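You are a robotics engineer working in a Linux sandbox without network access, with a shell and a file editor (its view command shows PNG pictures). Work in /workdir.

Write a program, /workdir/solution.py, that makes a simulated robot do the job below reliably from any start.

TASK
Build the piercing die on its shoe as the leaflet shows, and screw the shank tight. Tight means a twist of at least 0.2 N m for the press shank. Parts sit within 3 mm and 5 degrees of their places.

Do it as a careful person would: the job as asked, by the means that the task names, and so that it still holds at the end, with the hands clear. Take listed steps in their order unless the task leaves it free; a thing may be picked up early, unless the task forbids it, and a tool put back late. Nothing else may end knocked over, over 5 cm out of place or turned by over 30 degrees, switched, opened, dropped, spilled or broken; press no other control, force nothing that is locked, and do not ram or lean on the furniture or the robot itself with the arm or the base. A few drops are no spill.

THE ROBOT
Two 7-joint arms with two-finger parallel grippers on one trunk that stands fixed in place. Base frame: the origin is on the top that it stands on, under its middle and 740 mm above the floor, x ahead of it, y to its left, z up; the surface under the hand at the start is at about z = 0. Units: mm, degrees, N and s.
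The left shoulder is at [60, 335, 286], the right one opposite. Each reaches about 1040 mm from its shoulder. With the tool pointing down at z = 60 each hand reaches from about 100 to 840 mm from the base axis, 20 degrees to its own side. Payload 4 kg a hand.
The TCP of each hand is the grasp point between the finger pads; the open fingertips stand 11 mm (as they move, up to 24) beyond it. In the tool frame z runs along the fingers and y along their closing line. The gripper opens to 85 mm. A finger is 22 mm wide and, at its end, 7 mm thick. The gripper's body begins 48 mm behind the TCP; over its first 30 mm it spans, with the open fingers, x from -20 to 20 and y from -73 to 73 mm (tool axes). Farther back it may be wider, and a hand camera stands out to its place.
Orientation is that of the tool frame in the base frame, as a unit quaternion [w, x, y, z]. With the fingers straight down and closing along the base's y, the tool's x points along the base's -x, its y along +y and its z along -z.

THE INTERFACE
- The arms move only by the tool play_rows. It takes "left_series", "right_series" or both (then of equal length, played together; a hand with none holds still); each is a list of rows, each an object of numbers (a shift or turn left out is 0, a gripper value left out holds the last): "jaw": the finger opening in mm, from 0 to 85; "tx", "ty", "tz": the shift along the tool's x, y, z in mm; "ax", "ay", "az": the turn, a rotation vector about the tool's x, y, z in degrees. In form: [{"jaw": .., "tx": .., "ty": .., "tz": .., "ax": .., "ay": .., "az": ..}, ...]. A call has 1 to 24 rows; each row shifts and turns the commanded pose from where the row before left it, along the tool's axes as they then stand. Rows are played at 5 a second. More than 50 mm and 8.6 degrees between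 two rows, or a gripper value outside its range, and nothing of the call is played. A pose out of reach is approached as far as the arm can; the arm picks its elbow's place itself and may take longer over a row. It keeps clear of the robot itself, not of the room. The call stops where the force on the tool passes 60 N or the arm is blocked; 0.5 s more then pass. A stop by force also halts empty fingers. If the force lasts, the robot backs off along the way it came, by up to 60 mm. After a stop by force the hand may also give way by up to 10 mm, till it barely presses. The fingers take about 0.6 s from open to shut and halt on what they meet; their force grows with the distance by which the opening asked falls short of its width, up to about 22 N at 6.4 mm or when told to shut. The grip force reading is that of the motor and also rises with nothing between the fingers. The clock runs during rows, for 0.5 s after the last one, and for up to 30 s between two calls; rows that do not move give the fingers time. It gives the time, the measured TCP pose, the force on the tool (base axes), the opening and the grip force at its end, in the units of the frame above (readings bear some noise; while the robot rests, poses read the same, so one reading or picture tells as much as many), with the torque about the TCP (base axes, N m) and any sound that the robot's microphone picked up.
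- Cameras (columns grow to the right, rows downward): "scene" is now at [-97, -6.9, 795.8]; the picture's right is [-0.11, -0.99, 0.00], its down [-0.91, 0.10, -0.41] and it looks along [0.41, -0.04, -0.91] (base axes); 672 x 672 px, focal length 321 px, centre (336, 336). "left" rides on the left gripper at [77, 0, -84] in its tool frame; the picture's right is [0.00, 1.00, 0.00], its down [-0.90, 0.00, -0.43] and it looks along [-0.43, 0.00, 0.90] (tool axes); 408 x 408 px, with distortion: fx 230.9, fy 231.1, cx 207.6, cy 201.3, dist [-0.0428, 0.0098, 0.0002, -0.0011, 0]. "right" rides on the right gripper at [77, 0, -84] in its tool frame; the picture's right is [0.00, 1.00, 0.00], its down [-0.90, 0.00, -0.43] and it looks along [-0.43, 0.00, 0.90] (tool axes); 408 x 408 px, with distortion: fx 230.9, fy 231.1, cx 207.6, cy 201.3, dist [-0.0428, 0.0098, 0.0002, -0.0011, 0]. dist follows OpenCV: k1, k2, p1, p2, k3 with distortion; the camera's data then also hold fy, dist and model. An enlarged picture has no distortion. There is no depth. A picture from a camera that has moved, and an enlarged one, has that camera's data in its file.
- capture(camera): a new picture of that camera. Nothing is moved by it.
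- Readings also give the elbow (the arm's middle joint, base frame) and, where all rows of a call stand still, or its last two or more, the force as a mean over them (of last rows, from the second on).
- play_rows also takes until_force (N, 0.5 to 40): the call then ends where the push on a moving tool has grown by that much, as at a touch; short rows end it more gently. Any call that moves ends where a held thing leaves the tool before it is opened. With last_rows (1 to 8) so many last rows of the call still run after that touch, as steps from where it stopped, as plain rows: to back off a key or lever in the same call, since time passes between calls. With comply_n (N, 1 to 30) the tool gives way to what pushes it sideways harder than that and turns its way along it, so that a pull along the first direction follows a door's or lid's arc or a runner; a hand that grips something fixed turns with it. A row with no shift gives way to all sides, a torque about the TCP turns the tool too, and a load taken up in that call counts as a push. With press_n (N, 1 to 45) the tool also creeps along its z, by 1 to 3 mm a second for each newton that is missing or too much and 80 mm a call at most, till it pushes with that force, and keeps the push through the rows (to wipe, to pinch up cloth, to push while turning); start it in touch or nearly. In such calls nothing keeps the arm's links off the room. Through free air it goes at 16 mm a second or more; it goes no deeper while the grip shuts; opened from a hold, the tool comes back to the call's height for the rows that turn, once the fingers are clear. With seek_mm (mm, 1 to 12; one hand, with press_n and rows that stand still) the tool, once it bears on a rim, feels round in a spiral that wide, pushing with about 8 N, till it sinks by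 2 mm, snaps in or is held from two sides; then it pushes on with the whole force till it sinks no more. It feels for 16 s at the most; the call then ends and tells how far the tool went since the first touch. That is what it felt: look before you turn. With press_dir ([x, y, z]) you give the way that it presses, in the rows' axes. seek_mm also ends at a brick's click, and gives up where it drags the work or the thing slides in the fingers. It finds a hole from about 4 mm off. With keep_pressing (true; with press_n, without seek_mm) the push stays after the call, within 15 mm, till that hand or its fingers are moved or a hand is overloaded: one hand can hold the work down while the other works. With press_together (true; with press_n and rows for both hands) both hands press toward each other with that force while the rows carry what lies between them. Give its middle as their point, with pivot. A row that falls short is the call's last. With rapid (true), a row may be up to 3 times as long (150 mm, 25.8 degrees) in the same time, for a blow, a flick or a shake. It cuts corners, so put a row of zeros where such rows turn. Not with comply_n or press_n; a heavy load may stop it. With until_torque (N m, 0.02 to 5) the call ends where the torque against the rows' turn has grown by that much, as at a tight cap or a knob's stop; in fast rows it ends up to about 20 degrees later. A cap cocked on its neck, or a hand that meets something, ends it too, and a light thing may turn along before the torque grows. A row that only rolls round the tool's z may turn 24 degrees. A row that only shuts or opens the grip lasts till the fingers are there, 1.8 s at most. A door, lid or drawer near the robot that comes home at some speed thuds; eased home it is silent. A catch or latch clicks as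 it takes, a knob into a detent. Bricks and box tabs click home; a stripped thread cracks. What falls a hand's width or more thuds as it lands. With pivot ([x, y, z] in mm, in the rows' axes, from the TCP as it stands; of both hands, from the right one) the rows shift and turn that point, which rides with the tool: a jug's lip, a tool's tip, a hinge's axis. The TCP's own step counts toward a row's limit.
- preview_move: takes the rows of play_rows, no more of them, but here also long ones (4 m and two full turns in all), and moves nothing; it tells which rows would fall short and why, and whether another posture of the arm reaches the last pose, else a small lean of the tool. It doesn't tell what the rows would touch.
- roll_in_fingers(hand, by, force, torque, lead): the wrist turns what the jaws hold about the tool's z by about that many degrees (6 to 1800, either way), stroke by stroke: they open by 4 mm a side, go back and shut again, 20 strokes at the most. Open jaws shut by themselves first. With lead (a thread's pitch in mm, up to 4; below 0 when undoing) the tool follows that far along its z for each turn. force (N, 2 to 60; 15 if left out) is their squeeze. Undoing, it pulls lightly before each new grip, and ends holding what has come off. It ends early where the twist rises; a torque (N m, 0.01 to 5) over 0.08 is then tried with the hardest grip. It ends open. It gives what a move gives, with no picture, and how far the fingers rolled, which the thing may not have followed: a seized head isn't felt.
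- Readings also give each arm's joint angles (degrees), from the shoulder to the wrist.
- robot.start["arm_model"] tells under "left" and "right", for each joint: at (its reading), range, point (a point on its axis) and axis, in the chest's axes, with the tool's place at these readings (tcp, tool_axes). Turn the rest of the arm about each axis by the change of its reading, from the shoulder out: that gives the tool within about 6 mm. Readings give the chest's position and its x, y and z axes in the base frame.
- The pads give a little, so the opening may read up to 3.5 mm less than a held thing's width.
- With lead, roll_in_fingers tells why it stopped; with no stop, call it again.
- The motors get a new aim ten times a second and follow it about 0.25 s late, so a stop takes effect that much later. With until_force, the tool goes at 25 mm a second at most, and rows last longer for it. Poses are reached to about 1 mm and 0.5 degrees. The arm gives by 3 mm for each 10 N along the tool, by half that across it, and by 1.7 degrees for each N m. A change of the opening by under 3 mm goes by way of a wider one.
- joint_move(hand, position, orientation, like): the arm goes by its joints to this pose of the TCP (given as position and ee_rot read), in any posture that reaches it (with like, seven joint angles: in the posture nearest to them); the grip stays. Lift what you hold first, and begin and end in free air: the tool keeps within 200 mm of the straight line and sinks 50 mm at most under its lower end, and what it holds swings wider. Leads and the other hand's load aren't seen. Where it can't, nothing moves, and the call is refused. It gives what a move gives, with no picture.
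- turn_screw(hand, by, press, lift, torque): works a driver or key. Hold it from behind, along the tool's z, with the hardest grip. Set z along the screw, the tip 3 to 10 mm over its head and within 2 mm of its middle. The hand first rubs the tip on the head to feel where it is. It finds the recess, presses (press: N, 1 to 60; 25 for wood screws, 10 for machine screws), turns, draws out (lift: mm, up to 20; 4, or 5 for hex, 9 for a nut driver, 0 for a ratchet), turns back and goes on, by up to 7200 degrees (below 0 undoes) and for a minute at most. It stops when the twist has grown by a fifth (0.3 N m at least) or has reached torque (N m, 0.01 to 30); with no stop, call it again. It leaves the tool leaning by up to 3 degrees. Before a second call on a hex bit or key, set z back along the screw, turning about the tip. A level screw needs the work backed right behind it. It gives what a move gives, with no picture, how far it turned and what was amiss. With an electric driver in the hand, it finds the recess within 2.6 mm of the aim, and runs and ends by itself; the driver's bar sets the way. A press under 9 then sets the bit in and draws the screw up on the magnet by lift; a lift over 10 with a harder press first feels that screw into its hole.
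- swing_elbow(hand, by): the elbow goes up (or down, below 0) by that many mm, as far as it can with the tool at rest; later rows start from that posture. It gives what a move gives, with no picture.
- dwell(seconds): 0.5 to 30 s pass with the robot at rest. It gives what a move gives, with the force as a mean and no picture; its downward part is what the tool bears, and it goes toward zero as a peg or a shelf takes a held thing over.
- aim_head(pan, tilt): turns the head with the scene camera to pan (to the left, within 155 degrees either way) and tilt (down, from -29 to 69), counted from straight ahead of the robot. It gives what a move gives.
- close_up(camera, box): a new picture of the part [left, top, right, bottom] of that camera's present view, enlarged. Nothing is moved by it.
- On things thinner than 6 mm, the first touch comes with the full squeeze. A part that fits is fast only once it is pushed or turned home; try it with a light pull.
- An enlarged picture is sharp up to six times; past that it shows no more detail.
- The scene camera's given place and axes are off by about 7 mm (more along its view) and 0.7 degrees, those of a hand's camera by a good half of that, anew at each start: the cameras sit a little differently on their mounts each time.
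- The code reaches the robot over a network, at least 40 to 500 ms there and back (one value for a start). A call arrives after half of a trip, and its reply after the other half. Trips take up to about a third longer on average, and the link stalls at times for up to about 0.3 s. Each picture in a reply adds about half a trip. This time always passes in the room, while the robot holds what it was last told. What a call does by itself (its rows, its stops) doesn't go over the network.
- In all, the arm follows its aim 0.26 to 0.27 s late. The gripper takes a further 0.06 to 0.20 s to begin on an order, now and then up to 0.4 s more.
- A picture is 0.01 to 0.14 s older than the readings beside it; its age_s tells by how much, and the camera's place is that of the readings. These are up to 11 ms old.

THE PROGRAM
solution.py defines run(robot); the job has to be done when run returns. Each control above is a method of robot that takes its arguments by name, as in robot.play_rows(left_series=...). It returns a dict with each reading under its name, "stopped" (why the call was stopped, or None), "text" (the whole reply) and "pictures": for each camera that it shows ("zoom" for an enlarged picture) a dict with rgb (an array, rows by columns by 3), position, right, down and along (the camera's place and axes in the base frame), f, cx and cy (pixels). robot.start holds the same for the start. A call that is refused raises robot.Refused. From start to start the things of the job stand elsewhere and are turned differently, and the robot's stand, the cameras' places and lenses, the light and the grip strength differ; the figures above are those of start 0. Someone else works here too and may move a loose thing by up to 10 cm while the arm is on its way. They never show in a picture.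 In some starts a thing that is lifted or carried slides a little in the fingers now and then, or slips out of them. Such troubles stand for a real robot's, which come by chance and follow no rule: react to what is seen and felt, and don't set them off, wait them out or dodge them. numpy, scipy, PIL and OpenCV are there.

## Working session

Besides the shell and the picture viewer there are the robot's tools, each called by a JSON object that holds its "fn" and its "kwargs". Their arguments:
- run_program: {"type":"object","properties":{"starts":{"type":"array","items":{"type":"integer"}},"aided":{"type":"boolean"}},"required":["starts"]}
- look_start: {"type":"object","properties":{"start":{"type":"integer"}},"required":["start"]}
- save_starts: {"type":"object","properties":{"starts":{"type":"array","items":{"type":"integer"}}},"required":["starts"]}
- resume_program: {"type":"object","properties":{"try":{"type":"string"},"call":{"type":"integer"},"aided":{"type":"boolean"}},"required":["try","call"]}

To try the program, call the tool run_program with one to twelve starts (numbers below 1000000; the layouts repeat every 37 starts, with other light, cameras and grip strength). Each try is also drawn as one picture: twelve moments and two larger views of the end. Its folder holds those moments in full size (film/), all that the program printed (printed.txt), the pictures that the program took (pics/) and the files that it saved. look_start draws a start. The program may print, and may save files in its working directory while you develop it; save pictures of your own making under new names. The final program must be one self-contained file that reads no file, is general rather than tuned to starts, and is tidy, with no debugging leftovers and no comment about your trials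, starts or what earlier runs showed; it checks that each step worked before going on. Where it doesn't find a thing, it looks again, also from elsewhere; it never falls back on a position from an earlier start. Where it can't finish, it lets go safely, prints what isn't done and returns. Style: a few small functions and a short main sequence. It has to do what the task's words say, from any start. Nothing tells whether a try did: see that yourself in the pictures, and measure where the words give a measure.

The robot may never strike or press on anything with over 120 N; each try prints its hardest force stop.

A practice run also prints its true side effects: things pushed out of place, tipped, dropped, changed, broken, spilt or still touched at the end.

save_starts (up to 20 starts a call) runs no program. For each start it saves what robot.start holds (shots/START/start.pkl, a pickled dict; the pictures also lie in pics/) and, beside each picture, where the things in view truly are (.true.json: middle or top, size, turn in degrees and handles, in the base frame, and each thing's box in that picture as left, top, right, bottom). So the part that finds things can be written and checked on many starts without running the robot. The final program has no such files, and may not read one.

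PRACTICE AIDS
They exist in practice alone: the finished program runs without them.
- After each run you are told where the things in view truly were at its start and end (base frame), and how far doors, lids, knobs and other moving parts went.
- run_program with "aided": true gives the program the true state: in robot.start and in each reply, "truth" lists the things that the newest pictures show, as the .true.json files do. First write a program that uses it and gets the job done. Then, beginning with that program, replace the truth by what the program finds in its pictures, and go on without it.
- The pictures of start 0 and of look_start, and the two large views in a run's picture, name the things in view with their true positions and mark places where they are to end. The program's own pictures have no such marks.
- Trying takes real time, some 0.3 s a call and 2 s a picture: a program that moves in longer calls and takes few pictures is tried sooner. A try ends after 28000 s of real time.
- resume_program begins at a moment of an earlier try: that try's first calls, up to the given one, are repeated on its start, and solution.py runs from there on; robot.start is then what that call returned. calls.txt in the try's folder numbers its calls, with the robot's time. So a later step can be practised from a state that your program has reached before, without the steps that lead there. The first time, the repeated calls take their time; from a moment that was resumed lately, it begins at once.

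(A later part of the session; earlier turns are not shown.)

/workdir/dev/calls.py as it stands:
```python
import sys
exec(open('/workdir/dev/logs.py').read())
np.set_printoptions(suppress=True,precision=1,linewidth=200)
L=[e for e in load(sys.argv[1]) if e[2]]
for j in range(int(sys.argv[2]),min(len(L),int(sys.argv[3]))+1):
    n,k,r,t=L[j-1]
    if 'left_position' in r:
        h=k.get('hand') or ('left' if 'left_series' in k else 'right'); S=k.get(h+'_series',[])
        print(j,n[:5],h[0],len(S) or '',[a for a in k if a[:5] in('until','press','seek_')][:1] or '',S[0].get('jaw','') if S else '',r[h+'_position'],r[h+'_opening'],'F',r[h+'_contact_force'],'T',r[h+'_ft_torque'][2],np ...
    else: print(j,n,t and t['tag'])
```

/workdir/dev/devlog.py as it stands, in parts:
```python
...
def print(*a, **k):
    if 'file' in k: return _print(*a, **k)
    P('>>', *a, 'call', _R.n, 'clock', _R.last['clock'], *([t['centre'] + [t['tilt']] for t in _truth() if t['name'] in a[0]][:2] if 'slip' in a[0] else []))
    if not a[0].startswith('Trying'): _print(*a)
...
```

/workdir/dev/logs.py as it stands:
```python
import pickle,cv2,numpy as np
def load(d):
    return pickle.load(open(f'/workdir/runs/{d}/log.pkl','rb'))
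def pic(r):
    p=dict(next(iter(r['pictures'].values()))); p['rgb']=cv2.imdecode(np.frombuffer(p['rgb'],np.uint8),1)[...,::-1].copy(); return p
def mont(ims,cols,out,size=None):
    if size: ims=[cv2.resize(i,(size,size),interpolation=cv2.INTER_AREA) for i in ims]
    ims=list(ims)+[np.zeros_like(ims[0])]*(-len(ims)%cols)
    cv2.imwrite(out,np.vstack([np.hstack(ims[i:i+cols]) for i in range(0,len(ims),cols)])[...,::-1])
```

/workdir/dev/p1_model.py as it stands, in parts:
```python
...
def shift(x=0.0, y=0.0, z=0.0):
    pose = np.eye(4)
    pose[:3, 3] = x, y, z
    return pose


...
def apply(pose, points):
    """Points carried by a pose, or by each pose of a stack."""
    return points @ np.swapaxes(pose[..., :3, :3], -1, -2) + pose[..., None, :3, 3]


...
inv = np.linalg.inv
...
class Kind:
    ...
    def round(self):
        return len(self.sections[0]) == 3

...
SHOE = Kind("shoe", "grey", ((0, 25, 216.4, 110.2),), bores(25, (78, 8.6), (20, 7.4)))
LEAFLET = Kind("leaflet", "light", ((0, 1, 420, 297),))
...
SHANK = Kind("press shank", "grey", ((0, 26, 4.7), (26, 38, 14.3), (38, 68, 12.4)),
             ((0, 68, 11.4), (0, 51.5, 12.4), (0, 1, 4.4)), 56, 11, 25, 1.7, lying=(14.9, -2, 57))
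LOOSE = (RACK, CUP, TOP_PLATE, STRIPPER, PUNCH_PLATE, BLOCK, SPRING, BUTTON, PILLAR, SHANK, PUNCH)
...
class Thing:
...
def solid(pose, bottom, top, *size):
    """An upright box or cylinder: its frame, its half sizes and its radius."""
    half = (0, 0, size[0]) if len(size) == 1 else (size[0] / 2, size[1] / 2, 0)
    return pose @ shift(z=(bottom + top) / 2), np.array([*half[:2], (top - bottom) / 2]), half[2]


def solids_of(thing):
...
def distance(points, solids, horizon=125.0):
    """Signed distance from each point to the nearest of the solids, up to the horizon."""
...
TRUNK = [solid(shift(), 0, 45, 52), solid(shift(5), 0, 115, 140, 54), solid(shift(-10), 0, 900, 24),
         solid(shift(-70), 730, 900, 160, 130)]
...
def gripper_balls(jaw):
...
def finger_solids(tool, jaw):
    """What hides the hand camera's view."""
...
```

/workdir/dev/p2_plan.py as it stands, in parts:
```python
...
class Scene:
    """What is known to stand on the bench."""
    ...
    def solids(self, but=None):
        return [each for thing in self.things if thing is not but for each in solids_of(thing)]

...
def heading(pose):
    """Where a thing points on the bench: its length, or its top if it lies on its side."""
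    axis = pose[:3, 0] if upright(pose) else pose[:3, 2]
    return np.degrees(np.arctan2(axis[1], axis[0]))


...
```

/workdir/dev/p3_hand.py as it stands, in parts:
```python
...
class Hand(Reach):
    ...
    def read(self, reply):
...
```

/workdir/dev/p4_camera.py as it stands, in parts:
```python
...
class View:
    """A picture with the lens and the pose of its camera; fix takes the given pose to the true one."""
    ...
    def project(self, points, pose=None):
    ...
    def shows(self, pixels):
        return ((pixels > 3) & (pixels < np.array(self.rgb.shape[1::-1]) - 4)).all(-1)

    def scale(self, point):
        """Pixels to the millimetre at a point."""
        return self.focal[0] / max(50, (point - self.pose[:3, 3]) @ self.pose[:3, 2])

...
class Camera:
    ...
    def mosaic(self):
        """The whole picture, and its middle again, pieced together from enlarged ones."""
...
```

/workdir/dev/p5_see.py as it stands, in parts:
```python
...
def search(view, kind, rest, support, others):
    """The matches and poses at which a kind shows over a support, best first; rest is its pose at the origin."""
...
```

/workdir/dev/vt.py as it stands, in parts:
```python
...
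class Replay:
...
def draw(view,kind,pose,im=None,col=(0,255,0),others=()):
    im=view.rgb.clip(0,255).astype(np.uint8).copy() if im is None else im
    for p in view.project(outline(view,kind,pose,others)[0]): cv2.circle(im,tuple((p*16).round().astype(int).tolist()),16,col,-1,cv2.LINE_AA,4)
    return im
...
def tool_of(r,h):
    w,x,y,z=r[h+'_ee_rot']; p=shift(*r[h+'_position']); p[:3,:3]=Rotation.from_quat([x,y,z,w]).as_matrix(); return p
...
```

{"fn": "run_program", "kwargs": {"starts": [37,39,41,43,44,45,48,49,50,51,54,56], "aided": true}}

```text
start 37: the simulator could not run this start; take another

start 39: the program ran to its end; ended at 1229 s after 512 calls; force stops 0; side effects: none; picture: runs/015_start39/film.png
truly, at the start (base frame, mm): guide pillar middle [481.0, 406.0, 74.0], turned -100.0 degrees; die button middle [310.0, -106.0, 8.0], turned 67.0 degrees; die spring middle [459.0, -98.0, 25.0], turned -12.0 degrees; round punch middle [240.0, 127.0, 29.0], turned 65.0 degrees; guide pillar middle [473.0, 361.0, 74.0], turned -100.0 degrees; die button middle [187.0, 287.0, 8.0], turned -147.0 degrees; die spring middle [220.0, -79.0, 25.0], turned -84.0 degrees; round punch middle [226.0, 324.0, 29.0], turned 163.0 degrees; die block middle [288.0, 219.0, 8.0], turned -39.0 degrees; stripper bridge middle [243.0, 1.0, 7.0], turned 13.0 degrees; punch plate middle [217.0, -340.0, 8.0], turned -119.0 degrees; top plate middle [345.0, -300.0, 8.0], turned 92.0 degrees; press shank middle [452.0, 29.0, 34.0], turned -108.0 degrees; leaflet middle [610.0, 22.0, 133.0], turned -88.0 degrees; shank holder middle [475.0, -250.0, 17.0], turned -90.0 degrees; pillar holder middle [470.0, 346.0, 17.0], turned -100.0 degrees
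truly, at the end (base frame, mm): guide pillar middle [390.0, -68.0, 66.0], turned 140.0 degrees; die spring middle [390.0, 89.0, 55.0], turned -11.0 degrees; round punch middle [389.0, 30.0, 78.0], turned 46.0 degrees; guide pillar middle [390.0, 88.0, 66.0], turned -115.0 degrees; die button middle [390.0, -10.0, 33.0], turned 135.0 degrees; die spring middle [389.0, -67.0, 55.0], turned -75.0 degrees; round punch middle [389.0, -10.0, 78.0], turned 80.0 degrees; die block middle [390.0, 10.0, 33.0], turned -90.0 degrees; stripper bridge middle [390.0, 10.0, 48.0], turned 90.0 degrees; punch plate middle [390.0, 10.0, 88.0], turned -90.0 degrees; top plate middle [390.0, 10.0, 104.0], turned 90.0 degrees; press shank middle [390.0, 10.0, 120.0], turned -121.0 degrees; leaflet middle [610.0, 22.0, 133.0], turned -88.0 degrees; shank holder middle [475.0, -250.0, 17.0], turned -90.0 degrees; pillar holder middle [470.0, 346.0, 17.0], turned -100.0 degrees
The die is built and its shank is tight.

start 41: the simulator could not run this start; take another

start 43: the program did not end by itself; ended at 58 s after 30 calls; force stops 0; side effects: none; picture: runs/015_start43/film.png
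truly, at the start (base frame, mm): guide pillar middle [296.0, 174.0, 74.0], turned -1.0 degrees; die button middle [751.0, 163.0, 8.0], turned -164.0 degrees; die spring middle [631.0, 183.0, 25.0], turned 117.0 degrees; round punch middle [287.0, -29.0, 29.0], turned -37.0 degrees; guide pillar middle [341.0, 173.0, 74.0], turned -1.0 degrees; die button middle [562.0, 171.0, 8.0], turned -64.0 degrees; die spring middle [492.0, -4.0, 25.0], turned -105.0 degrees; round punch middle [299.0, 250.0, 29.0], turned -155.0 degrees; die block middle [617.0, -54.0, 8.0], turned -179.0 degrees; stripper bridge middle [190.0, -37.0, 7.0], turned 12.0 degrees; punch plate middle [864.0, -185.0, 8.0], turned -18.0 degrees; top plate middle [975.0, 14.0, 8.0], turned -111.0 degrees; press shank middle [724.0, 51.0, 34.0], turned -64.0 degrees; leaflet middle [590.0, 323.0, 133.0], turned 0.0 degrees; pillar holder middle [356.0, 173.0, 17.0], turned -1.0 degrees
truly, at the end (base frame, mm): guide pillar middle [296.0, 174.0, 74.0], turned -1.0 degrees; die button middle [751.0, 163.0, 8.0], turned -164.0 degrees; die spring middle [631.0, 183.0, 25.0], turned 117.0 degrees; round punch middle [287.0, -29.0, 29.0], turned -37.0 degrees; guide pillar middle [341.0, 173.0, 74.0], turned -1.0 degrees; die button middle [562.0, 171.0, 8.0], turned -64.0 degrees; die spring middle [492.0, -4.0, 25.0], turned -105.0 degrees; round punch middle [299.0, 250.0, 29.0], turned -155.0 degrees; die block middle [617.0, -54.0, 8.0], turned -179.0 degrees; stripper bridge middle [190.0, -37.0, 7.0], turned 12.0 degrees; punch plate middle [864.0, -185.0, 8.0], turned -18.0 degrees; top plate middle [975.0, 14.0, 8.0], turned -111.0 degrees; press shank middle [724.0, 51.0, 34.0], turned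 -64.0 degrees; shank holder middle [850.0, 175.0, 17.0], turned 0.0 degrees; leaflet middle [590.0, 323.0, 133.0], turned 0.0 degrees; pillar holder middle [356.0, 173.0, 17.0], turned -1.0 degrees

start 44: the program did not end by itself; ended at 60 s after 32 calls; force stops 0; side effects: none; picture: runs/015_start44/film.png
truly, at the start (base frame, mm): guide pillar middle [196.0, 121.0, 74.0], turned 4.0 degrees; die button middle [615.0, -24.0, 8.0], turned 100.0 degrees; die spring middle [528.0, -58.0, 25.0], turned -110.0 degrees; round punch middle [374.0, 165.0, 29.0], turned 59.0 degrees; guide pillar middle [241.0, 124.0, 74.0], turned 4.0 degrees; die button middle [306.0, -108.0, 8.0], turned -9.0 degrees; die spring middle [674.0, 181.0, 25.0], turned 176.0 degrees; round punch middle [354.0, -74.0, 29.0], turned 77.0 degrees; die block middle [246.0, 331.0, 8.0], turned 31.0 degrees; stripper bridge middle [186.0, -19.0, 7.0], turned -83.0 degrees; punch plate middle [845.0, -128.0, 8.0], turned 35.0 degrees; top plate middle [986.0, 112.0, 8.0], turned -85.0 degrees; press shank middle [769.0, 47.0, 34.0], turned 171.0 degrees; leaflet middle [590.0, 323.0, 133.0], turned 0.0 degrees; pillar holder middle [256.0, 125.0, 17.0], turned 4.0 degrees
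truly, at the end (base frame, mm): guide pillar middle [196.0, 121.0, 74.0], turned 4.0 degrees; die button middle [615.0, -24.0, 8.0], turned 100.0 degrees; die spring middle [528.0, -58.0, 25.0], turned -110.0 degrees; round punch middle [374.0, 165.0, 29.0], turned 59.0 degrees; guide pillar middle [241.0, 124.0, 74.0], turned 4.0 degrees; die button middle [306.0, -108.0, 8.0], turned -9.0 degrees; die spring middle [674.0, 181.0, 25.0], turned 176.0 degrees; round punch middle [354.0, -74.0, 29.0], turned 77.0 degrees; die block middle [246.0, 331.0, 8.0], turned 31.0 degrees; stripper bridge middle [186.0, -19.0, 7.0], turned -83.0 degrees; punch plate middle [845.0, -128.0, 8.0], turned 35.0 degrees; top plate middle [986.0, 112.0, 8.0], turned -85.0 degrees; press shank middle [769.0, 47.0, 34.0], turned 171.0 degrees; shank holder middle [850.0, 175.0, 17.0], turned 0.0 degrees; leaflet middle [590.0, 323.0, 133.0], turned 0.0 degrees; pillar holder middle [256.0, 125.0, 17.0], turned 4.0 degrees

start 45: the simulator could not run this start; take another

start 48: the program ran to its end; ended at 1453 s after 479 calls; force stops 0; side effects: none; picture: runs/015_start48/film.png
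truly, at the start (base frame, mm): guide pillar middle [243.0, 154.0, 74.0], turned 1.0 degrees; die button middle [306.0, -141.0, 8.0], turned -107.0 degrees; die spring middle [416.0, -175.0, 25.0], turned -31.0 degrees; round punch middle [432.0, 138.0, 29.0], turned -143.0 degrees; guide pillar middle [288.0, 155.0, 74.0], turned 1.0 degrees; die button middle [636.0, -65.0, 8.0], turned -100.0 degrees; die spring middle [816.0, 55.0, 25.0], turned 167.0 degrees; round punch middle [469.0, -1.0, 29.0], turned -177.0 degrees; die block middle [345.0, -22.0, 8.0], turned -131.0 degrees; stripper bridge middle [134.0, 83.0, 7.0], turned -80.0 degrees; punch plate middle [778.0, -115.0, 8.0], turned -40.0 degrees; top plate middle [981.0, 124.0, 8.0], turned -73.0 degrees; press shank middle [550.0, -34.0, 34.0], turned 138.0 degrees; leaflet middle [561.0, 325.0, 133.0], turned 0.0 degrees; pillar holder middle [303.0, 155.0, 17.0], turned 1.0 degrees
truly, at the end (base frame, mm): guide pillar middle [512.0, 90.0, 66.0], turned 1.0 degrees; die spring middle [512.0, 90.0, 55.0], turned 32.0 degrees; round punch middle [570.0, 90.0, 78.0], turned -127.0 degrees; guide pillar middle [668.0, 90.0, 66.0], turned 2.0 degrees; die button middle [610.0, 90.0, 33.0], turned -76.0 degrees; die spring middle [668.0, 90.0, 55.0], turned -165.0 degrees; round punch middle [610.0, 90.0, 78.0], turned -154.0 degrees; die block middle [590.0, 90.0, 33.0], turned 180.0 degrees; stripper bridge middle [590.0, 90.0, 48.0], turned 180.0 degrees; punch plate middle [590.0, 90.0, 88.0], turned 0.0 degrees; top plate middle [590.0, 90.0, 104.0], turned -180.0 degrees; press shank middle [590.0, 90.0, 120.0], turned 155.0 degrees; leaflet middle [561.0, 325.0, 133.0], turned 0.0 degrees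; shank holder middle [850.0, 175.0, 17.0], turned 0.0 degrees; pillar holder middle [303.0, 155.0, 17.0], turned 1.0 degrees
The die is built and its shank is tight.

start 49: the simulator could not run this start; take another

start 50: the program ran to its end; ended at 1288 s after 480 calls; force stops 0; side effects: none; picture: runs/015_start50/film.png
truly, at the start (base frame, mm): guide pillar middle [188.0, 183.0, 74.0], turned -11.0 degrees; die button middle [482.0, -43.0, 8.0], turned 142.0 degrees; die spring middle [703.0, 165.0, 25.0], turned 56.0 degrees; round punch middle [450.0, 161.0, 29.0], turned 55.0 degrees; guide pillar middle [232.0, 174.0, 74.0], turned -11.0 degrees; die button middle [445.0, 56.0, 8.0], turned -9.0 degrees; die spring middle [588.0, -15.0, 25.0], turned -70.0 degrees; round punch middle [545.0, -5.0, 29.0], turned 89.0 degrees; die block middle [595.0, -101.0, 8.0], turned 92.0 degrees; stripper bridge middle [303.0, -15.0, 7.0], turned -134.0 degrees; punch plate middle [841.0, -122.0, 8.0], turned 33.0 degrees; top plate middle [970.0, 114.0, 8.0], turned -119.0 degrees; press shank middle [775.0, 29.0, 34.0], turned -170.0 degrees; leaflet middle [609.0, 327.0, 133.0], turned 0.0 degrees; pillar holder middle [247.0, 171.0, 17.0], turned -11.0 degrees
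truly, at the end (base frame, mm): guide pillar middle [512.0, 90.0, 66.0], turned -56.0 degrees; die button middle [570.0, 90.0, 33.0], turned -168.0 degrees; die spring middle [669.0, 91.0, 55.0], turned 43.0 degrees; round punch middle [570.0, 89.0, 78.0], turned 27.0 degrees; guide pillar middle [668.0, 90.0, 66.0], turned -102.0 degrees; die button middle [610.0, 90.0, 33.0], turned 76.0 degrees; die spring middle [512.0, 90.0, 55.0], turned -46.0 degrees; round punch middle [610.0, 90.0, 78.0], turned 130.0 degrees; die block middle [590.0, 90.0, 33.0], turned 180.0 degrees; stripper bridge middle [590.0, 90.0, 48.0], turned 180.0 degrees; punch plate middle [590.0, 90.0, 88.0], turned 0.0 degrees; top plate middle [590.0, 90.0, 104.0], turned 180.0 degrees; press shank middle [718.0, -11.0, 14.0], turned -41.0 degrees; pillar holder middle [247.0, 171.0, 17.0], turned -11.0 degrees; leaflet middle [609.0, 327.0, 133.0], turned 0.0 degrees
Stopped: the press shank could not be seated. Not done: press shank, tightening the shank

start 51: the program ran to its end; ended at 1765 s after 574 calls; force stops 0; side effects: none; picture: runs/015_start51/film.png
truly, at the start (base frame, mm): guide pillar middle [207.0, 111.0, 74.0], turned -20.0 degrees; die button middle [658.0, 1.0, 8.0], turned 52.0 degrees; die spring middle [771.0, 5.0, 25.0], turned 174.0 degrees; round punch middle [509.0, -53.0, 29.0], turned 62.0 degrees; guide pillar middle [249.0, 95.0, 74.0], turned -20.0 degrees; die button middle [821.0, -13.0, 8.0], turned 54.0 degrees; die spring middle [642.0, 189.0, 25.0], turned -122.0 degrees; round punch middle [460.0, -58.0, 29.0], turned 23.0 degrees; die block middle [561.0, -171.0, 8.0], turned 35.0 degrees; stripper bridge middle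 [345.0, -64.0, 7.0], turned -151.0 degrees; punch plate middle [859.0, -172.0, 8.0], turned -59.0 degrees; top plate middle [972.0, 146.0, 8.0], turned -108.0 degrees; press shank middle [755.0, 172.0, 34.0], turned -17.0 degrees; leaflet middle [590.0, 324.0, 133.0], turned 0.0 degrees; pillar holder middle [263.0, 90.0, 17.0], turned -20.0 degrees
truly, at the end (base frame, mm): guide pillar middle [512.0, 90.0, 66.0], turned -20.0 degrees; die spring middle [512.0, 90.0, 55.0], turned -156.0 degrees; round punch middle [610.0, 90.0, 78.0], turned 95.0 degrees; guide pillar middle [668.0, 90.0, 66.0], turned 121.0 degrees; die spring middle [668.0, 91.0, 55.0], turned -135.0 degrees; round punch middle [570.0, 90.0, 78.0], turned -17.0 degrees; die block middle [590.0, 90.0, 33.0], turned 0.0 degrees; stripper bridge middle [590.0, 90.0, 48.0], turned -180.0 degrees; punch plate middle [590.0, 90.0, 88.0], turned 0.0 degrees; top plate middle [590.0, 90.0, 104.0], turned 180.0 degrees; press shank middle [590.0, 90.0, 120.0], turned -19.0 degrees; leaflet middle [590.0, 324.0, 133.0], turned 0.0 degrees; shank holder middle [850.0, 175.0, 17.0], turned 0.0 degrees; pillar holder middle [263.0, 90.0, 17.0], turned -20.0 degrees
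The die is built and its shank is tight.

start 54: the program ran to its end; ended at 1328 s after 497 calls; force stops 0; side effects: none; picture: runs/015_start54/film.png
truly, at the start (base frame, mm): guide pillar middle [193.0, 118.0, 74.0], turned 3.0 degrees; die button middle [773.0, 122.0, 8.0], turned 99.0 degrees; die spring middle [474.0, 171.0, 25.0], turned -87.0 degrees; round punch middle [454.0, -115.0, 29.0], turned 145.0 degrees; guide pillar middle [238.0, 121.0, 74.0], turned 3.0 degrees; die button middle [681.0, -26.0, 8.0], turned -178.0 degrees; die spring middle [817.0, -27.0, 25.0], turned -44.0 degrees; round punch middle [376.0, 73.0, 29.0], turned 24.0 degrees; die block middle [565.0, -23.0, 8.0], turned -156.0 degrees; stripper bridge middle [237.0, -83.0, 7.0], turned -88.0 degrees; punch plate middle [763.0, -173.0, 8.0], turned -58.0 degrees; top plate middle [907.0, 87.0, 8.0], turned 0.0 degrees; press shank middle [706.0, 48.0, 34.0], turned 63.0 degrees; pillar holder middle [253.0, 121.0, 17.0], turned 3.0 degrees; leaflet middle [575.0, 322.0, 133.0], turned -1.0 degrees
truly, at the end (base frame, mm): guide pillar middle [512.0, 90.0, 66.0], turned -43.0 degrees; die button middle [570.0, 90.0, 33.0], turned 110.0 degrees; die spring middle [512.0, 90.0, 55.0], turned -90.0 degrees; round punch middle [570.0, 90.0, 78.0], turned -162.0 degrees; guide pillar middle [668.0, 90.0, 66.0], turned 124.0 degrees; die button middle [610.0, 90.0, 33.0], turned -172.0 degrees; die spring middle [668.0, 91.0, 55.0], turned -45.0 degrees; round punch middle [610.0, 90.0, 78.0], turned 41.0 degrees; die block middle [590.0, 90.0, 33.0], turned 180.0 degrees; stripper bridge middle [590.0, 90.0, 48.0], turned 0.0 degrees; punch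 plate middle [590.0, 90.0, 88.0], turned 0.0 degrees; top plate middle [590.0, 90.0, 104.0], turned 0.0 degrees; press shank middle [590.0, 90.0, 120.0], turned 22.0 degrees; leaflet middle [575.0, 322.0, 133.0], turned -1.0 degrees; shank holder middle [850.0, 175.0, 17.0], turned 0.0 degrees; pillar holder middle [253.0, 121.0, 17.0], turned 3.0 degrees
The die is built and its shank is tight.

start 56: the program did not end by itself; ended at 19 s after 10 calls; force stops 0; side effects: none; picture: runs/015_start56/film.png
truly, at the start (base frame, mm): guide pillar middle [432.0, 252.0, 74.0], turned -88.0 degrees; die button middle [254.0, -242.0, 8.0], turned 107.0 degrees; die spring middle [181.0, -173.0, 25.0], turned 14.0 degrees; round punch middle [276.0, 28.0, 29.0], turned 75.0 degrees; guide pillar middle [433.0, 207.0, 74.0], turned -88.0 degrees; die button middle [586.0, 192.0, 8.0], turned 50.0 degrees; die spring middle [295.0, -176.0, 25.0], turned -97.0 degrees; round punch middle [599.0, 243.0, 29.0], turned -66.0 degrees; die block middle [128.0, 42.0, 8.0], turned -172.0 degrees; stripper bridge middle [340.0, 140.0, 7.0], turned -110.0 degrees; punch plate middle [213.0, -391.0, 8.0], turned 85.0 degrees; top plate middle [323.0, -396.0, 8.0], turned -94.0 degrees; press shank middle [416.0, -411.0, 34.0], turned -115.0 degrees; shank holder middle [475.0, -350.0, 17.0], turned -90.0 degrees; pillar holder middle [434.0, 192.0, 17.0], turned -88.0 degrees; leaflet middle [597.0, -90.0, 133.0], turned -88.0 degrees
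truly, at the end (base frame, mm): guide pillar middle [432.0, 252.0, 74.0], turned -88.0 degrees; die button middle [254.0, -242.0, 8.0], turned 107.0 degrees; die spring middle [181.0, -173.0, 25.0], turned 14.0 degrees; round punch middle [276.0, 28.0, 29.0], turned 75.0 degrees; guide pillar middle [433.0, 207.0, 74.0], turned -88.0 degrees; die button middle [586.0, 192.0, 8.0], turned 50.0 degrees; die spring middle [295.0, -176.0, 25.0], turned -97.0 degrees; round punch middle [599.0, 243.0, 29.0], turned -66.0 degrees; die block middle [128.0, 42.0, 8.0], turned -172.0 degrees; stripper bridge middle [340.0, 140.0, 7.0], turned -110.0 degrees; punch plate middle [213.0, -391.0, 8.0], turned 85.0 degrees; top plate middle [323.0, -396.0, 8.0], turned -94.0 degrees; press shank middle [416.0, -411.0, 34.0], turned -115.0 degrees
```

```bash
cd /workdir; ls runs | tail -12; for s in 43 44 56; do echo == $s; cat runs/015_start$s/printed.txt | tail -5; cat runs/015_start$s/out.txt; tail -2 runs/015_start$s/calls.txt | cut -c1-200; done; free -m; dmesg 2>/dev/null | tail -5; cat /sys/fs/cgroup/memory.events /sys/fs/cgroup/memory.max /sys/fs/cgroup/memory.peak 2>/dev/null; du -sh runs; df -h /workdir | tail -1
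```

```text
015_start37
015_start39
015_start41
015_start43
015_start44
015_start45
015_start48
015_start49
015_start50
015_start51
015_start54
015_start56
== 43
29 55.0 s joint_move
30 58.0 s joint_move
== 44
31 56.7 s joint_move
32 59.5 s joint_move
== 56
9 18.9 s close_up
10 19.2 s close_up
               total        used        free      shared  buff/cache   available
Mem:            3987         379        3497          13         366        3607
Swap:              0           0           0
1.3G	runs
/dev/vda        252G  2.9G   79G   4% /
```

```bash
cd /workdir; for s in 39 48 50 51 54; do echo == $s; grep -v "^plan.*lean -\?[012]*0 *call" runs/015_start$s/out.txt | cut -c1-170; done
```

```text
== 39
ready shoe [390.   10.2] yaw 90.0 [-0.1 -5.3 -9.4 -0.5  0.2 -0.6] [ 0.4 -0.1  1.5 -0.2  0.4 -0.2] [-0.3  1.3 -2.3  0.1  0.2 -0.1] clock 70.6
FIND die block call 47
  found; lacks [] call 55 clock 76.0
plan die button r c4 [190. 280.  30.] lean 30 STAGE [289. 249.   0.] call 119
>> Trying again: the hand cannot set the die spring down as it holds it. call 280 clock 568.3
plan punch plate l c6 [ 220. -334.   25.] lean 40  call 357
   seated m 0.79 err [ 0.   1.2 -0.5] 0 call 441
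   stop 509 roll_in_fingers the twist at the wrist rose to the torque asked for
>> The die is built and its shank is tight. call 511 clock 1226.0
== 48
ready shoe [589.8  90.2] yaw -0.0 [-4.1 -6.9 -7.9 -0.3  0.3 -0.1] [-4.3 -0.3  0.1  0.3  0.3  0.1] [-1.5 -2.1  4.1 -0.1  0.2  0.1] clock 138.2
FIND die block call 45
  found; lacks [] call 54 clock 167.2
   OFF pillar holder [292.9 154.9   0. ] [-10.1  -0.1  -0.5] call 143
plan die spring r c9 [810.  52.  50.] lean 30  call 232
plan punch plate r c5 [ 774. -112.   25.] lean 30  call 292
   OFF pillar holder [313.2 155.2   0. ] [10.2  0.2 -0.5] call 347
plan top plate l c21 [989.  54.  41.] lean 58 DRAG [ -75. -130.] call 378
   dragged err [ 8.6 -0.8  0. ] yaw 81 -93.0 force [ 0.2 -0.7  8.4]
plan top plate r c11 [919. -82.  44.] lean 45 DRAG [-130.  -75.] call 396
   dragged err [-11.7  -0.2  -0. ] yaw 56 -128.0 force [2.9 1.7 6.9]
plan top plate r c12 [845. -99.  24.] lean 50  call 412
   stop 476 roll_in_fingers the twist at the wrist rose to the torque asked for
>> The die is built and its shank is tight. call 478 clock 1449.6
== 50
ready shoe [590.4  90. ] yaw -0.0 [ 10.   -7.6 -14.2  -0.2  -0.2   0.8] [-0.8  0.8  0.5 -0.2 -0.3 -0.3] [-2.1 -0.8 -6.7 -0.2  0.6 -0.1] clock 76.2
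FIND die block call 47
  found; lacks [] call 56 clock 83.7
   held m 0.19 moved [0. 0. 0.] tilt 0.2 err [ 0.9  0.  -0.9] 0 call 217
plan punch plate r c6 [ 835. -126.   25.] lean 40  call 289
plan top plate l c9 [923.  50.  44.] lean 45 DRAG [ -75. -130.] call 380
   dragged err [-6.5  2.7  0. ] yaw 60 -121.0 force [ 0.8 -0.3  7.3]
   GONE press shank [776.2  27.1   0. ] err [58.2 38.1 20. ] call 395
plan top plate r c7 [857. -88.  45.] lean 35 DRAG [-130.  -75.] call 397
   dragged err [-7.6 -2.9 -0. ] yaw 42 -138.0 force [2.4 2.1 7.2]
   NEW press shank [887.4 152.5  47.9] lying -177 err [135.5 161.7  32.7] 92 call 409
   GONE press shank [887.4 152.5  47.9] err [135.5 161.7  32.7] call 443
>> Trying again: the press shank is not where it was. call 443 clock 1069.4
FIND press shank call 443
   NEW press shank [550.5  62.   39.9] lying -179 err [-201.5   72.6   24.7] 92 call 480
  found; lacks [] call 480 clock 1287.0
>> Trying again: no hand can get at the press shank. call 480 clock 1287.0
>> Trying again: no hand can get at the press shank. call 480 clock 1287.0
>> Trying again: no hand can get at the press shank. call 480 clock 1287.0
>> Trying again: no hand can get at the press shank. call 480 clock 1287.0
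>> Trying again: no hand can get at the press shank. call 480 clock 1287.0
>> Trying again: no hand can get at the press shank. call 480 clock 1287.0
>> Trying again: no hand can get at the press shank. call 480 clock 1287.0
>> Trying again: no hand can get at the press shank. call 480 clock 1287.0
>> Trying again: no hand can get at the press shank. call 480 clock 1287.0
>> Trying again: no hand can get at the press shank. call 480 clock 1287.0
>> Trying again: no hand can get at the press shank. call 480 clock 1287.0
>> Stopped: the press shank could not be seated. Not done: press shank, tightening the shank call 480 clock 1287.0
== 51
ready shoe [589.9  89.4] yaw -0.0 [ 3.1 -2.8 -0.9 -0.5  0.4 -0.1] [ 0.6  0.2 -0.7 -0.2 -0.2 -0.4] [ 2.6  1.3 -2.9 -0.3  0.1 -0. ] clock 160.8
FIND die block call 45
  found; lacks [] call 54 clock 181.8
plan die button l c6 [815. -12.  30.] lean 30 STAGE [600. -50.   0.] call 120
   OFF pillar holder [271.6  84.4   0. ] [ 8.6 -5.6 -0.5] call 177
   locate 4 guide pillar m 0.59 err [-0.3  0.1  0. ] call 216
   seated m 0.91 err [-0.1 -1.6 -0. ] 0 call 295
   OFF shank holder [849.4 164.3  -0. ] [ -0.6 -10.7  -0.5] call 299
plan punch plate r c7 [ 821. -106.   45.] lean 20 DRAG [-150.    0.] call 335
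   dragged err [ 6.3 17.7 -0. ] yaw 153 -46.0 force [ 2.4 -0.8  7.2]
   GONE punch plate [ 738.3 -141.3   -0. ] err [ 8.3 17.7 -0. ] call 347
   NEW punch plate [ 730.  -159.8    0. ] up err [ 0.  -0.8  0. ] 0 call 347
>> Trying again: the punch plate is not where it was. call 347 clock 949.0
plan top plate l c9 [939.  74.  44.] lean 45 DRAG [ -75. -130.] call 443
   dragged err [-6.2  3.  -0. ] yaw 65 -117.0 force [-0.3  0.   7.9]
plan top plate r c7 [872. -62.  45.] lean 35 DRAG [-130.  -75.] call 461
   dragged err [  1.3 -11.1  -0. ] yaw 44 -127.0 force [2.6 1.3 7.1]
plan top plate r c7 [798. -75.  25.] lean 30  call 475
>> Trying again: the press shank slipped out of the fingers. call 520 clock 1467.6 [754.0, 173.0, 34.0, 0]
FIND press shank call 521
   NEW press shank [754.5 172.5   0. ] up err [ 0.5 -0.5  0. ] 0 call 530
  found; lacks [] call 530 clock 1477.0
   stop 568 roll_in_fingers the twist at the wrist rose to the torque asked for
   pushed press shank 0.1
>> The die is built and its shank is tight. call 573 clock 1763.5
== 54
ready shoe [590.1  89.6] yaw -0.1 [ -3.   -6.5 -13.   -1.2  -0.   -0.1] [ 1.   0.2 -9.2  0.2 -0.1 -0.1] [-2.4 -4.2 -2.3 -0.1 -0.3 -0.1] clock 148.8
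FIND die block call 45
  found; lacks ['pillar holder'] call 54 clock 178.6
   OFF guide pillar [238.5 115.6  13. ] [ 0.5 -5.4  0. ] call 148
   NEW pillar holder [254.  104.7   0. ] up err [  1.  -16.3  -0.5] 0 call 148
>> Trying again: the stripper bridge is not where it was. call 152 clock 410.2
FIND stripper bridge call 153
   NEW stripper bridge [228.8 -20.    0. ] up err [-1.2 -1.   0. ] 0 call 163
  found; lacks [] call 163 clock 425.1
plan die spring r c9 [810. -27.  50.] lean 30  call 257
   seated m 0.89 err [ 0.1 -1.4 -0. ] 0 call 280
   OFF pillar holder [260.8 120.1   0. ] [ 7.8 -0.9 -0.5] call 342
plan top plate l c18 [856.  86.  25.] lean 40 STAGE [480. -60.   0.] call 404
   held m 0.09 moved [0. 0. 0.] tilt 0.5 err [ 7.7  0.6 21.8] 30 call 416
   held m 0.44 moved [-0.2 -0.2 -6.7] tilt 0.3 err [0.7 0.  1.4] 9 call 421
   locate 4 press shank m 0.62 err [ 1.4 -1.8  0. ] call 470
   held m 0.47 moved [ 0.   0.  -2.8] tilt 0.3 err [ 0.5 -2.7  0.1] 1 call 477
   stop 494 roll_in_fingers the twist at the wrist rose to the torque asked for
>> The die is built and its shank is tight. call 496 clock 1324.8
```

```bash
cd /workdir; export OMP_NUM_THREADS=1; python3 dev/calls.py 015_start50 376 397 j; cat > /tmp/d6.py <<'E'
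exec(open('/workdir/dev/vt.py').read())
L=[e for e in load(sys.argv[1]) if e[2]]; last=None
for j in range(int(sys.argv[3]),int(sys.argv[4])):
    r=L[j-1][2]; t=[(a['centre'],a['yaw'],a['tilt']) for a in r.get('truth',[]) if a['name']==sys.argv[2]]
    if t!=last: print(j,L[j-1][0],t)
    last=t
E
python3 /tmp/d6.py 015_start50 "press shank" 370 400; ls runs/015_start50/film | head -30
```

```text
376 joint l    [677.1, 235.5, 478.9] 0.0 F [0.8, -0.2, -0.1] T 0.01 [ 9 19  0 62  0 64  0] 
377 joint l    [923.0, 48.2, 134.1] 0.0 F [0.3, 0.2, 0.4] T -0.03 [18 68 -1 40  1 28  0] 
378 close_up hover
379 close_up hover
380 play_ l 1   [923.2, 50.0, 133.8] 0.0 F [-0.2, 0.2, 0.4] T -0.04 [18 68 -1 40  1 28  0] 
381 play_ l 3   [921.8, 50.4, 49.3] 0.0 F [-0.5, 0.6, 0.2] T -0.03 [18 74 -1 42  1 19  0] 
382 play_ l 1   [923.1, 50.5, 47.3] 0.0 F [-0.7, 0.0, 0.4] T 0.03 [18 74 -1 41  1 20  0] 
383 play_ l 1   [923.2, 49.5, 47.8] 0.0 F [-0.5, -0.2, 0.4] T -0.01 [18 74  0 41  1 20  0] 
384 play_ l 1   [923.2, 49.7, 47.8] 0.0 F [0.0, 0.2, 1.3] T -0.02 [18 74 -1 41  1 20  0] 
385 play_ l 8 ['until_force']  [923.5, 49.4, 33.4] 0.0 F [0.6, -0.7, 0.6] T 0.03 [18 76  0 41  1 19  0] hand): the force on the tool changed by as much as was asked
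386 play_ l 2 ['press_n']  [924.8, 48.8, 33.3] 0.0 F [-2.1, 1.0, 4.8] T 0.02 [18 76  0 41  1 18  0] 
387 play_ l 22 ['press_n']  [852.0, -82.7, 33.5] 0.0 F [0.8, -0.3, 7.3] T 0.01 [ 36  74  15  48  -2  15 -18] 
388 close_up hover
389 play_ l 4   [847.3, -81.7, 163.7] 0.0 F [0.2, 0.0, -1.0] T 0.0 [ 35  63  13  45  -1  29 -15] 
390 joint l    [649.2, 205.6, 480.9] 0.0 F [-0.2, -0.4, -0.2] T -0.01 [18 16  8 66 -1 64 -7] 
391 joint l    [237.6, 332.4, 549.6] 0.0 F [-0.9, 0.0, 0.0] T -0.01 [  1 -30   1  85   0 100   0] 
392 play_ r 1  0.0 [237.8, -332.0, 550.4] 0.1 F [0.6, 0.3, -0.1] T 0.01 [  0 -30   0  85   0 100   0] 
393 joint r    [616.8, -215.6, 469.1] 0.1 F [-0.1, -0.3, 0.2] T 0.0 [  4  16  -1  64 -12  73  23] 
394 joint r    [853.4, -86.1, 134.3] 0.1 F [-0.8, -0.2, -0.3] T 0.01 [ 10  62  -2  45 -23  44  44] 
395 close_up hover
396 close_up hover
397 play_ r 1   [856.4, -87.0, 135.7] 0.1 F [-0.3, 0.2, -0.1] T 0.02 [ 10  63  -2  43 -22  46  44] 
370 play_rows [([775.0, 29.0, 34.0], -170.0, 0)]
387 play_rows [([718.0, -11.0, 14.0], -41.0, 92)]
00_0s.png
01_49s.png
02_85s.png
03_165s.png
04_234s.png
05_326s.png
06_452s.png
07_622s.png
08_825s.png
09_1023s.png
10_1150s.png
11_1288s.png
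```

```bash
cd /workdir; export OMP_NUM_THREADS=1; cat > /tmp/d7.py <<'E'
exec(open('/workdir/dev/vt.py').read())
L=[e for e in load('015_start50') if e[2]]
a,b=tool_of(L[385][2],'left'),tool_of(L[386][2],'left'); print(a)
sh=Thing(SHANK,shift(775,29,0)); B=gripper_balls(0)
for t in np.linspace(0,1,11):
    p=a.copy(); p[:3,3]=a[:3,3]*(1-t)+b[:3,3]*t
    d=distance(apply(p,B[:,:3]),solids_of(sh))-B[:,3]; i=np.argmin(d)
    rim=apply(inv(p),np.array([[775+12.4*np.cos(u),29+12.4*np.sin(u),68] for u in np.linspace(0,6.28,40)])); k=np.argmin(np.hypot(rim[:,0],rim[:,1]))
    print('%.1f'%t,round(float(d[i]),1),B[i],'rim in tool',rim[k])
print(L[386][2]['text'])
E
python3 /tmp/d7.py; ls runs/015_start50/pics | sed -n '1,3p;$p'; grep -n "^38[6-9] " runs/015_start50/calls.txt | cut -c1-150
```

```text
[[  0.7  -0.3   0.7 924.8]
 [ -0.2  -1.   -0.2  48.8]
 [  0.7  -0.   -0.7  33.3]
 [  0.    0.    0.    1. ]]
0.0 43.3 [   0.    0. -145.   47.] rim in tool [ -65.8   55.  -116.5]
0.1 34.3 [   0.    0. -100.   42.] rim in tool [ -62.7   41.6 -113.3]
0.2 24.9 [   0.    0. -100.   42.] rim in tool [ -59.8   28.3 -110.3]
0.3 17.5 [   0.    0. -100.   42.] rim in tool [ -56.6   17.1 -107. ]
0.4 12.6 [   0.    0. -100.   42.] rim in tool [ -54.3    4.3 -104.6]
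0.5 10.8 [   0.    0. -100.   42.] rim in tool [ -52.3   -6.5 -102.6]
0.6 12.2 [   0.    0. -100.   42.] rim in tool [ -51.3  -17.5 -101.4]
0.7 16.7 [   0.    0. -100.   42.] rim in tool [ -50.1  -30.6 -100.2]
0.8 23.7 [   0.    0. -100.   42.] rim in tool [-49.  -43.8 -99.1]
0.9 32.9 [   0.    0. -100.   42.] rim in tool [-48.2 -57.4 -98.1]
1.0 43.5 [   0.    0. -100.   42.] rim in tool [-47.4 -71.1 -97.3]
clock: 889.8
left_position: [852.0, -82.7, 33.5]
left_ee_rot: [0.062, 0.909, -0.143, 0.388]
left_contact_force: [0.8, -0.3, 7.3]
left_ft_torque: [-0.05, -0.07, 0.01]
left_opening: 0.0
left_grasp_force: 18.2
left_joint angles: [35.6, 73.5, 14.8, 47.6, -1.9, 14.9, -17.6]
left_elbow: [390.5, 97.9, 404.2]
right_position: [237.7, -332.0, 550.5]
right_ee_rot: [0.002, 0.976, 0.0, 0.217]
right_contact_force: [0.1, -0.2, 0.1]
right_ft_torque: [0.01, -0.01, -0.03]
right_opening: 25.6
right_grasp_force: 0.1
right_joint angles: [0.4, -30.1, 0.5, 85.0, 0.4, 100.0, 0.2]
right_elbow: [-150.5, -339.9, 652.6]
left joints allow a turn about the tool's z of: [230.0, -190.0]
chest position: [-0.1, 0.1, 285.7]
chest axes: [[1.0, 0.0, 0.0002], [0.0, 1.0, 0.0], [-0.0002, 0.0, 1.0]]
head pan, tilt: [0.1, 55.9]
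000_left.json
000_left.png
000_right.json
535_zoom.png
386:386 883.9 s play_rows
387:387 889.8 s play_rows
388:388 890.6 s close_up
389:389 893.2 s play_rows
```

View /workdir/runs/015_start50/film.png

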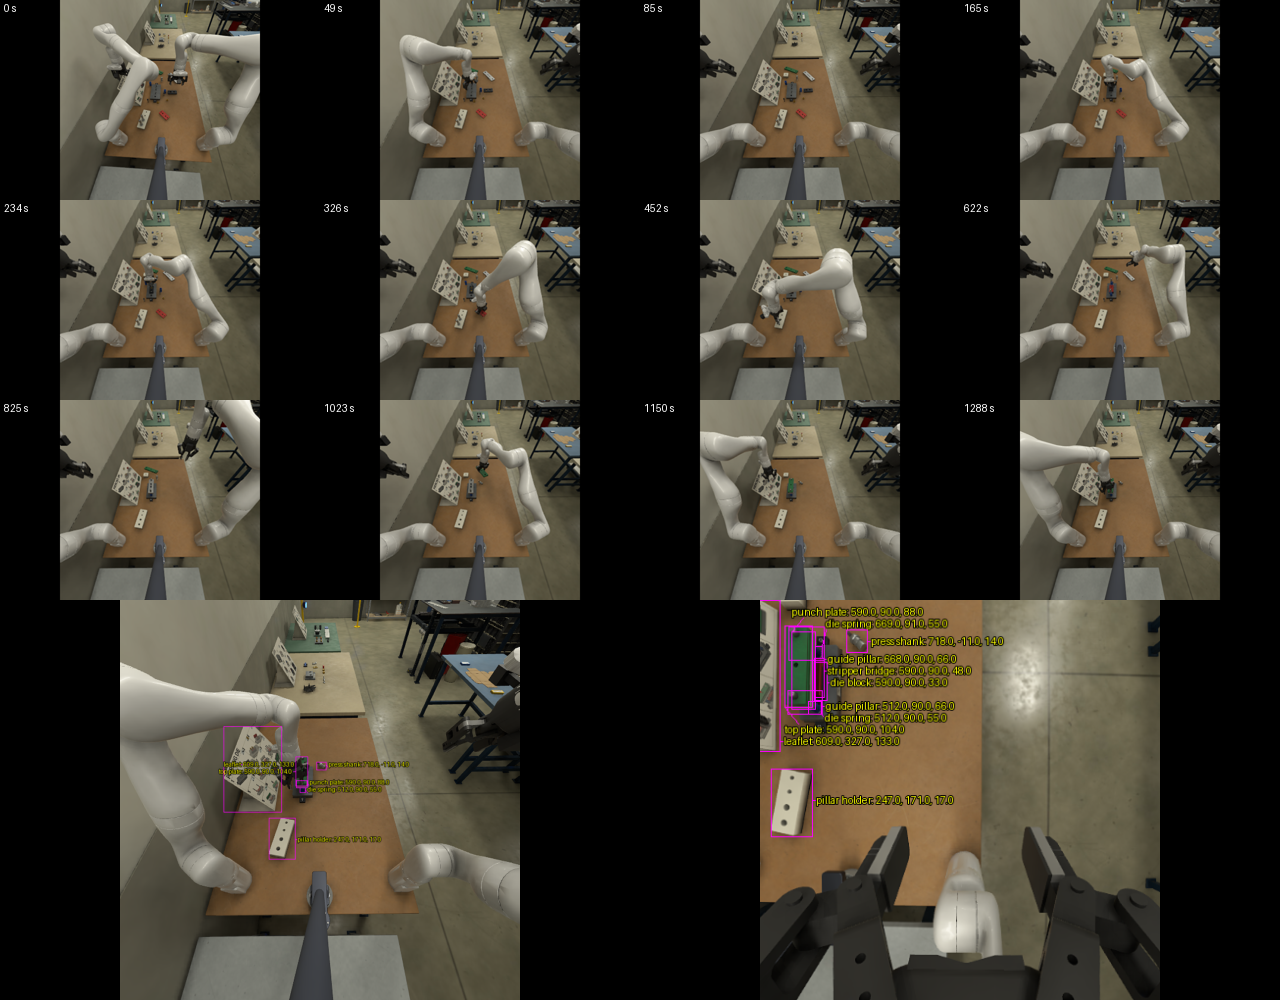

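```bash
cd /workdir; export OMP_NUM_THREADS=1; cat dev/logs.py dev/truth.py; cat > /tmp/d8.py <<'E'
exec(open('/workdir/dev/vt.py').read())
L=[e for e in load('015_start50') if e[2]]
fixes={t['hand']:t['fix'] for n,k,r,t in L if t and 'hand' in t}
tag=L[450][3]; print(tag['tag'])
sc=Scene(); sc.bench=tag['bench']; K={k.name:k for k in LOOSE+(SHOE,LEAFLET)}
sc.things=[Thing(K[n],p,s) for n,p,s in tag['things']]; sc.gone=[Thing(K[n],p) for n,p in tag['gone']]
P=[pic(r) for n,k,r,t in L[443:] if r['pictures']]
c=Camera(Replay(P[:7]),'scene'); c.fix=tag['fix']; views=[c.mosaic()[1]]
for n,k,r,t in L[443:]:
    if 'left_position' in r: last=r
    if n=='close_up' and k['camera']!='scene': h=k['camera']; views.append(View(pic(r),fixes[h],finger_solids(tool_of(last,h),last[h+'_opening'])))
ims=[]
for v in views:
    px=v.project(np.array([718,-11,14.]))
    if not v.shows(px): print('-'); continue
    f=search(v,SHANK,SHANK.on_its_side,sc.bench,sc.solids()+TRUNK)
    print('%.2f'%v.scale(np.array([718,-11,14.])),[(round(float(s),2),(p@shift(z=34))[:2,3],round(heading(p))) for s,p in f[:3]])
    im=v.rgb.clip(0,255).astype(np.uint8); R=int(60*v.scale(np.array([718,-11,14.]))); x,y=px.astype(int)
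    im2=draw(v,SHANK,f[0][1]) if f else im
    for i in (im,im2): ims.append(cv2.resize(cv2.copyMakeBorder(i,R,R,R,R,0)[y:y+2*R,x:x+2*R],(250,250),interpolation=cv2.INTER_CUBIC))
mont(ims,'/tmp/m.png',4,250)
E
python3 /tmp/d8.py
```

```text
import pickle,cv2,numpy as np
def load(d):
    return pickle.load(open(f'/workdir/runs/{d}/log.pkl','rb'))
def pic(r):
    p=dict(next(iter(r['pictures'].values()))); p['rgb']=cv2.imdecode(np.frombuffer(p['rgb'],np.uint8),1)[...,::-1].copy(); return p
def mont(ims,cols,out,size=None):
    if size: ims=[cv2.resize(i,(size,size),interpolation=cv2.INTER_AREA) for i in ims]
    ims=list(ims)+[np.zeros_like(ims[0])]*(-len(ims)%cols)
    cv2.imwrite(out,np.vstack([np.hstack(ims[i:i+cols]) for i in range(0,len(ims),cols)])[...,::-1])
KINDS={k.name:k for k in (SHOE,LEAFLET,RACK,CUP,BLOCK,STRIPPER,PUNCH_PLATE,TOP_PLATE,BUTTON,PILLAR,SPRING,PUNCH,SHANK)}
def true_thing(t):
    k=KINDS[t['name']]; c=t['centre']
    if k is LEAFLET:
        return Thing(k,shift(c[0],c[1],0)@turn(z=t['yaw'])@shift(y=-96.5)@turn(x=LEAFLET_LEAN)@shift(y=148.5))
    return Thing(k,shift(c[0],c[1],t['foot_top_z'][0])@turn(z=t['yaw']))
def true_shoe(things):
    lf=[t for t in things if t['name']=='leaflet'][0]; yaw=round(lf['yaw']/45)*45
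    cup=[t for t in things if t['name']=='shank holder']
    if cup: return Thing(SHOE,shift(*cup[0]['centre'][:2])@turn(z=yaw)@shift(-260,-85))
    p=shift(*lf['centre'][:2])@turn(z=yaw)@shift(y=-234)
    p[:2,3]=np.round((p[:2,3]-40)/50)*50+40
    return Thing(SHOE,p)
find
1.09 [(0.55, array([1021.9,  423.8]), 30), (0.5, array([1015. ,  422.4]), 24), (0.49, array([993.5, 399.7]), 30)]
0.81 [(0.0, array([457.7, 366.4]), -8), (0.0, array([464.6, 370.8]), -16), (0.0, array([525.1, 379.7]), -32)]
-
1.09 [(0.42, array([573.6, 245.3]), 7), (0.36, array([470.3, 244.8]), 9), (0.36, array([315.3,  69.2]), 32)]
1.02 [(0.37, array([532.5, 240.5]), 176), (0.35, array([743.3, 247.7]), 178), (0.35, array([553.7, 241.1]), 178)]
-
-
-
1.10 [(0.49, array([777.3, 248.6]), 0), (0.45, array([777. , 247.4]), 4), (0.41, array([717.8,  -9. ]), -138)]
-
-
-
-Traceback (most recent call last):
  File "/tmp/d8.py", line 21, in <module>
    mont(ims,'/tmp/m.png',4,250)
    ~~~~^^^^^^^^^^^^^^^^^^^^^^^^
  File "<string>", line 8, in mont
TypeError: unsupported operand type(s) for %: 'int' and 'str'
```

```bash
cd /workdir; export OMP_NUM_THREADS=1; python3 - <<'E'
s=open('/tmp/d8.py').read()
s=s.replace("mont(ims,'/tmp/m.png',4,250)","mont(ims,4,'/tmp/m.png',300)")
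s=s.replace("f=search(v,SHANK,SHANK.on_its_side,sc.bench,sc.solids()+TRUNK)","f=search(v,SHANK,SHANK.on_its_side,solid(shift(718,-11),-200,0,60,60),sc.solids()+TRUNK)")
s=s.replace("(250,250)","(300,300)").replace("R=int(60*","R=int(50*")
open('/tmp/d8.py','w').write(s)
E
python3 /tmp/d8.py
```

```text
find
1.09 [(0.44, array([718.3, -11.5]), -134), (0.42, array([717.8, -11.6]), -134), (0.23, array([727.2,  -2.9]), -135)]
0.81 [(0.32, array([719.2, -11.5]), -132), (0.29, array([721.2, -30. ]), 85), (0.29, array([712.6, -53. ]), 120)]
-
1.09 [(0.37, array([719.1,  -9.7]), -137), (0.3, array([717.3,  -8. ]), -132), (0.25, array([696.7, -27.8]), 40)]
1.02 [(0.3, array([717.8,  -9.1]), -138), (0.23, array([716.2,  -3.9]), -128), (0.2, array([699.5,  -2.9]), -88)]
-
-
-
1.10 [(0.41, array([717.9,  -9.2]), -137), (0.26, array([727. ,  -0.8]), -138), (0.2, array([730.7, -38.4]), 143)]
-
-
-
-
```

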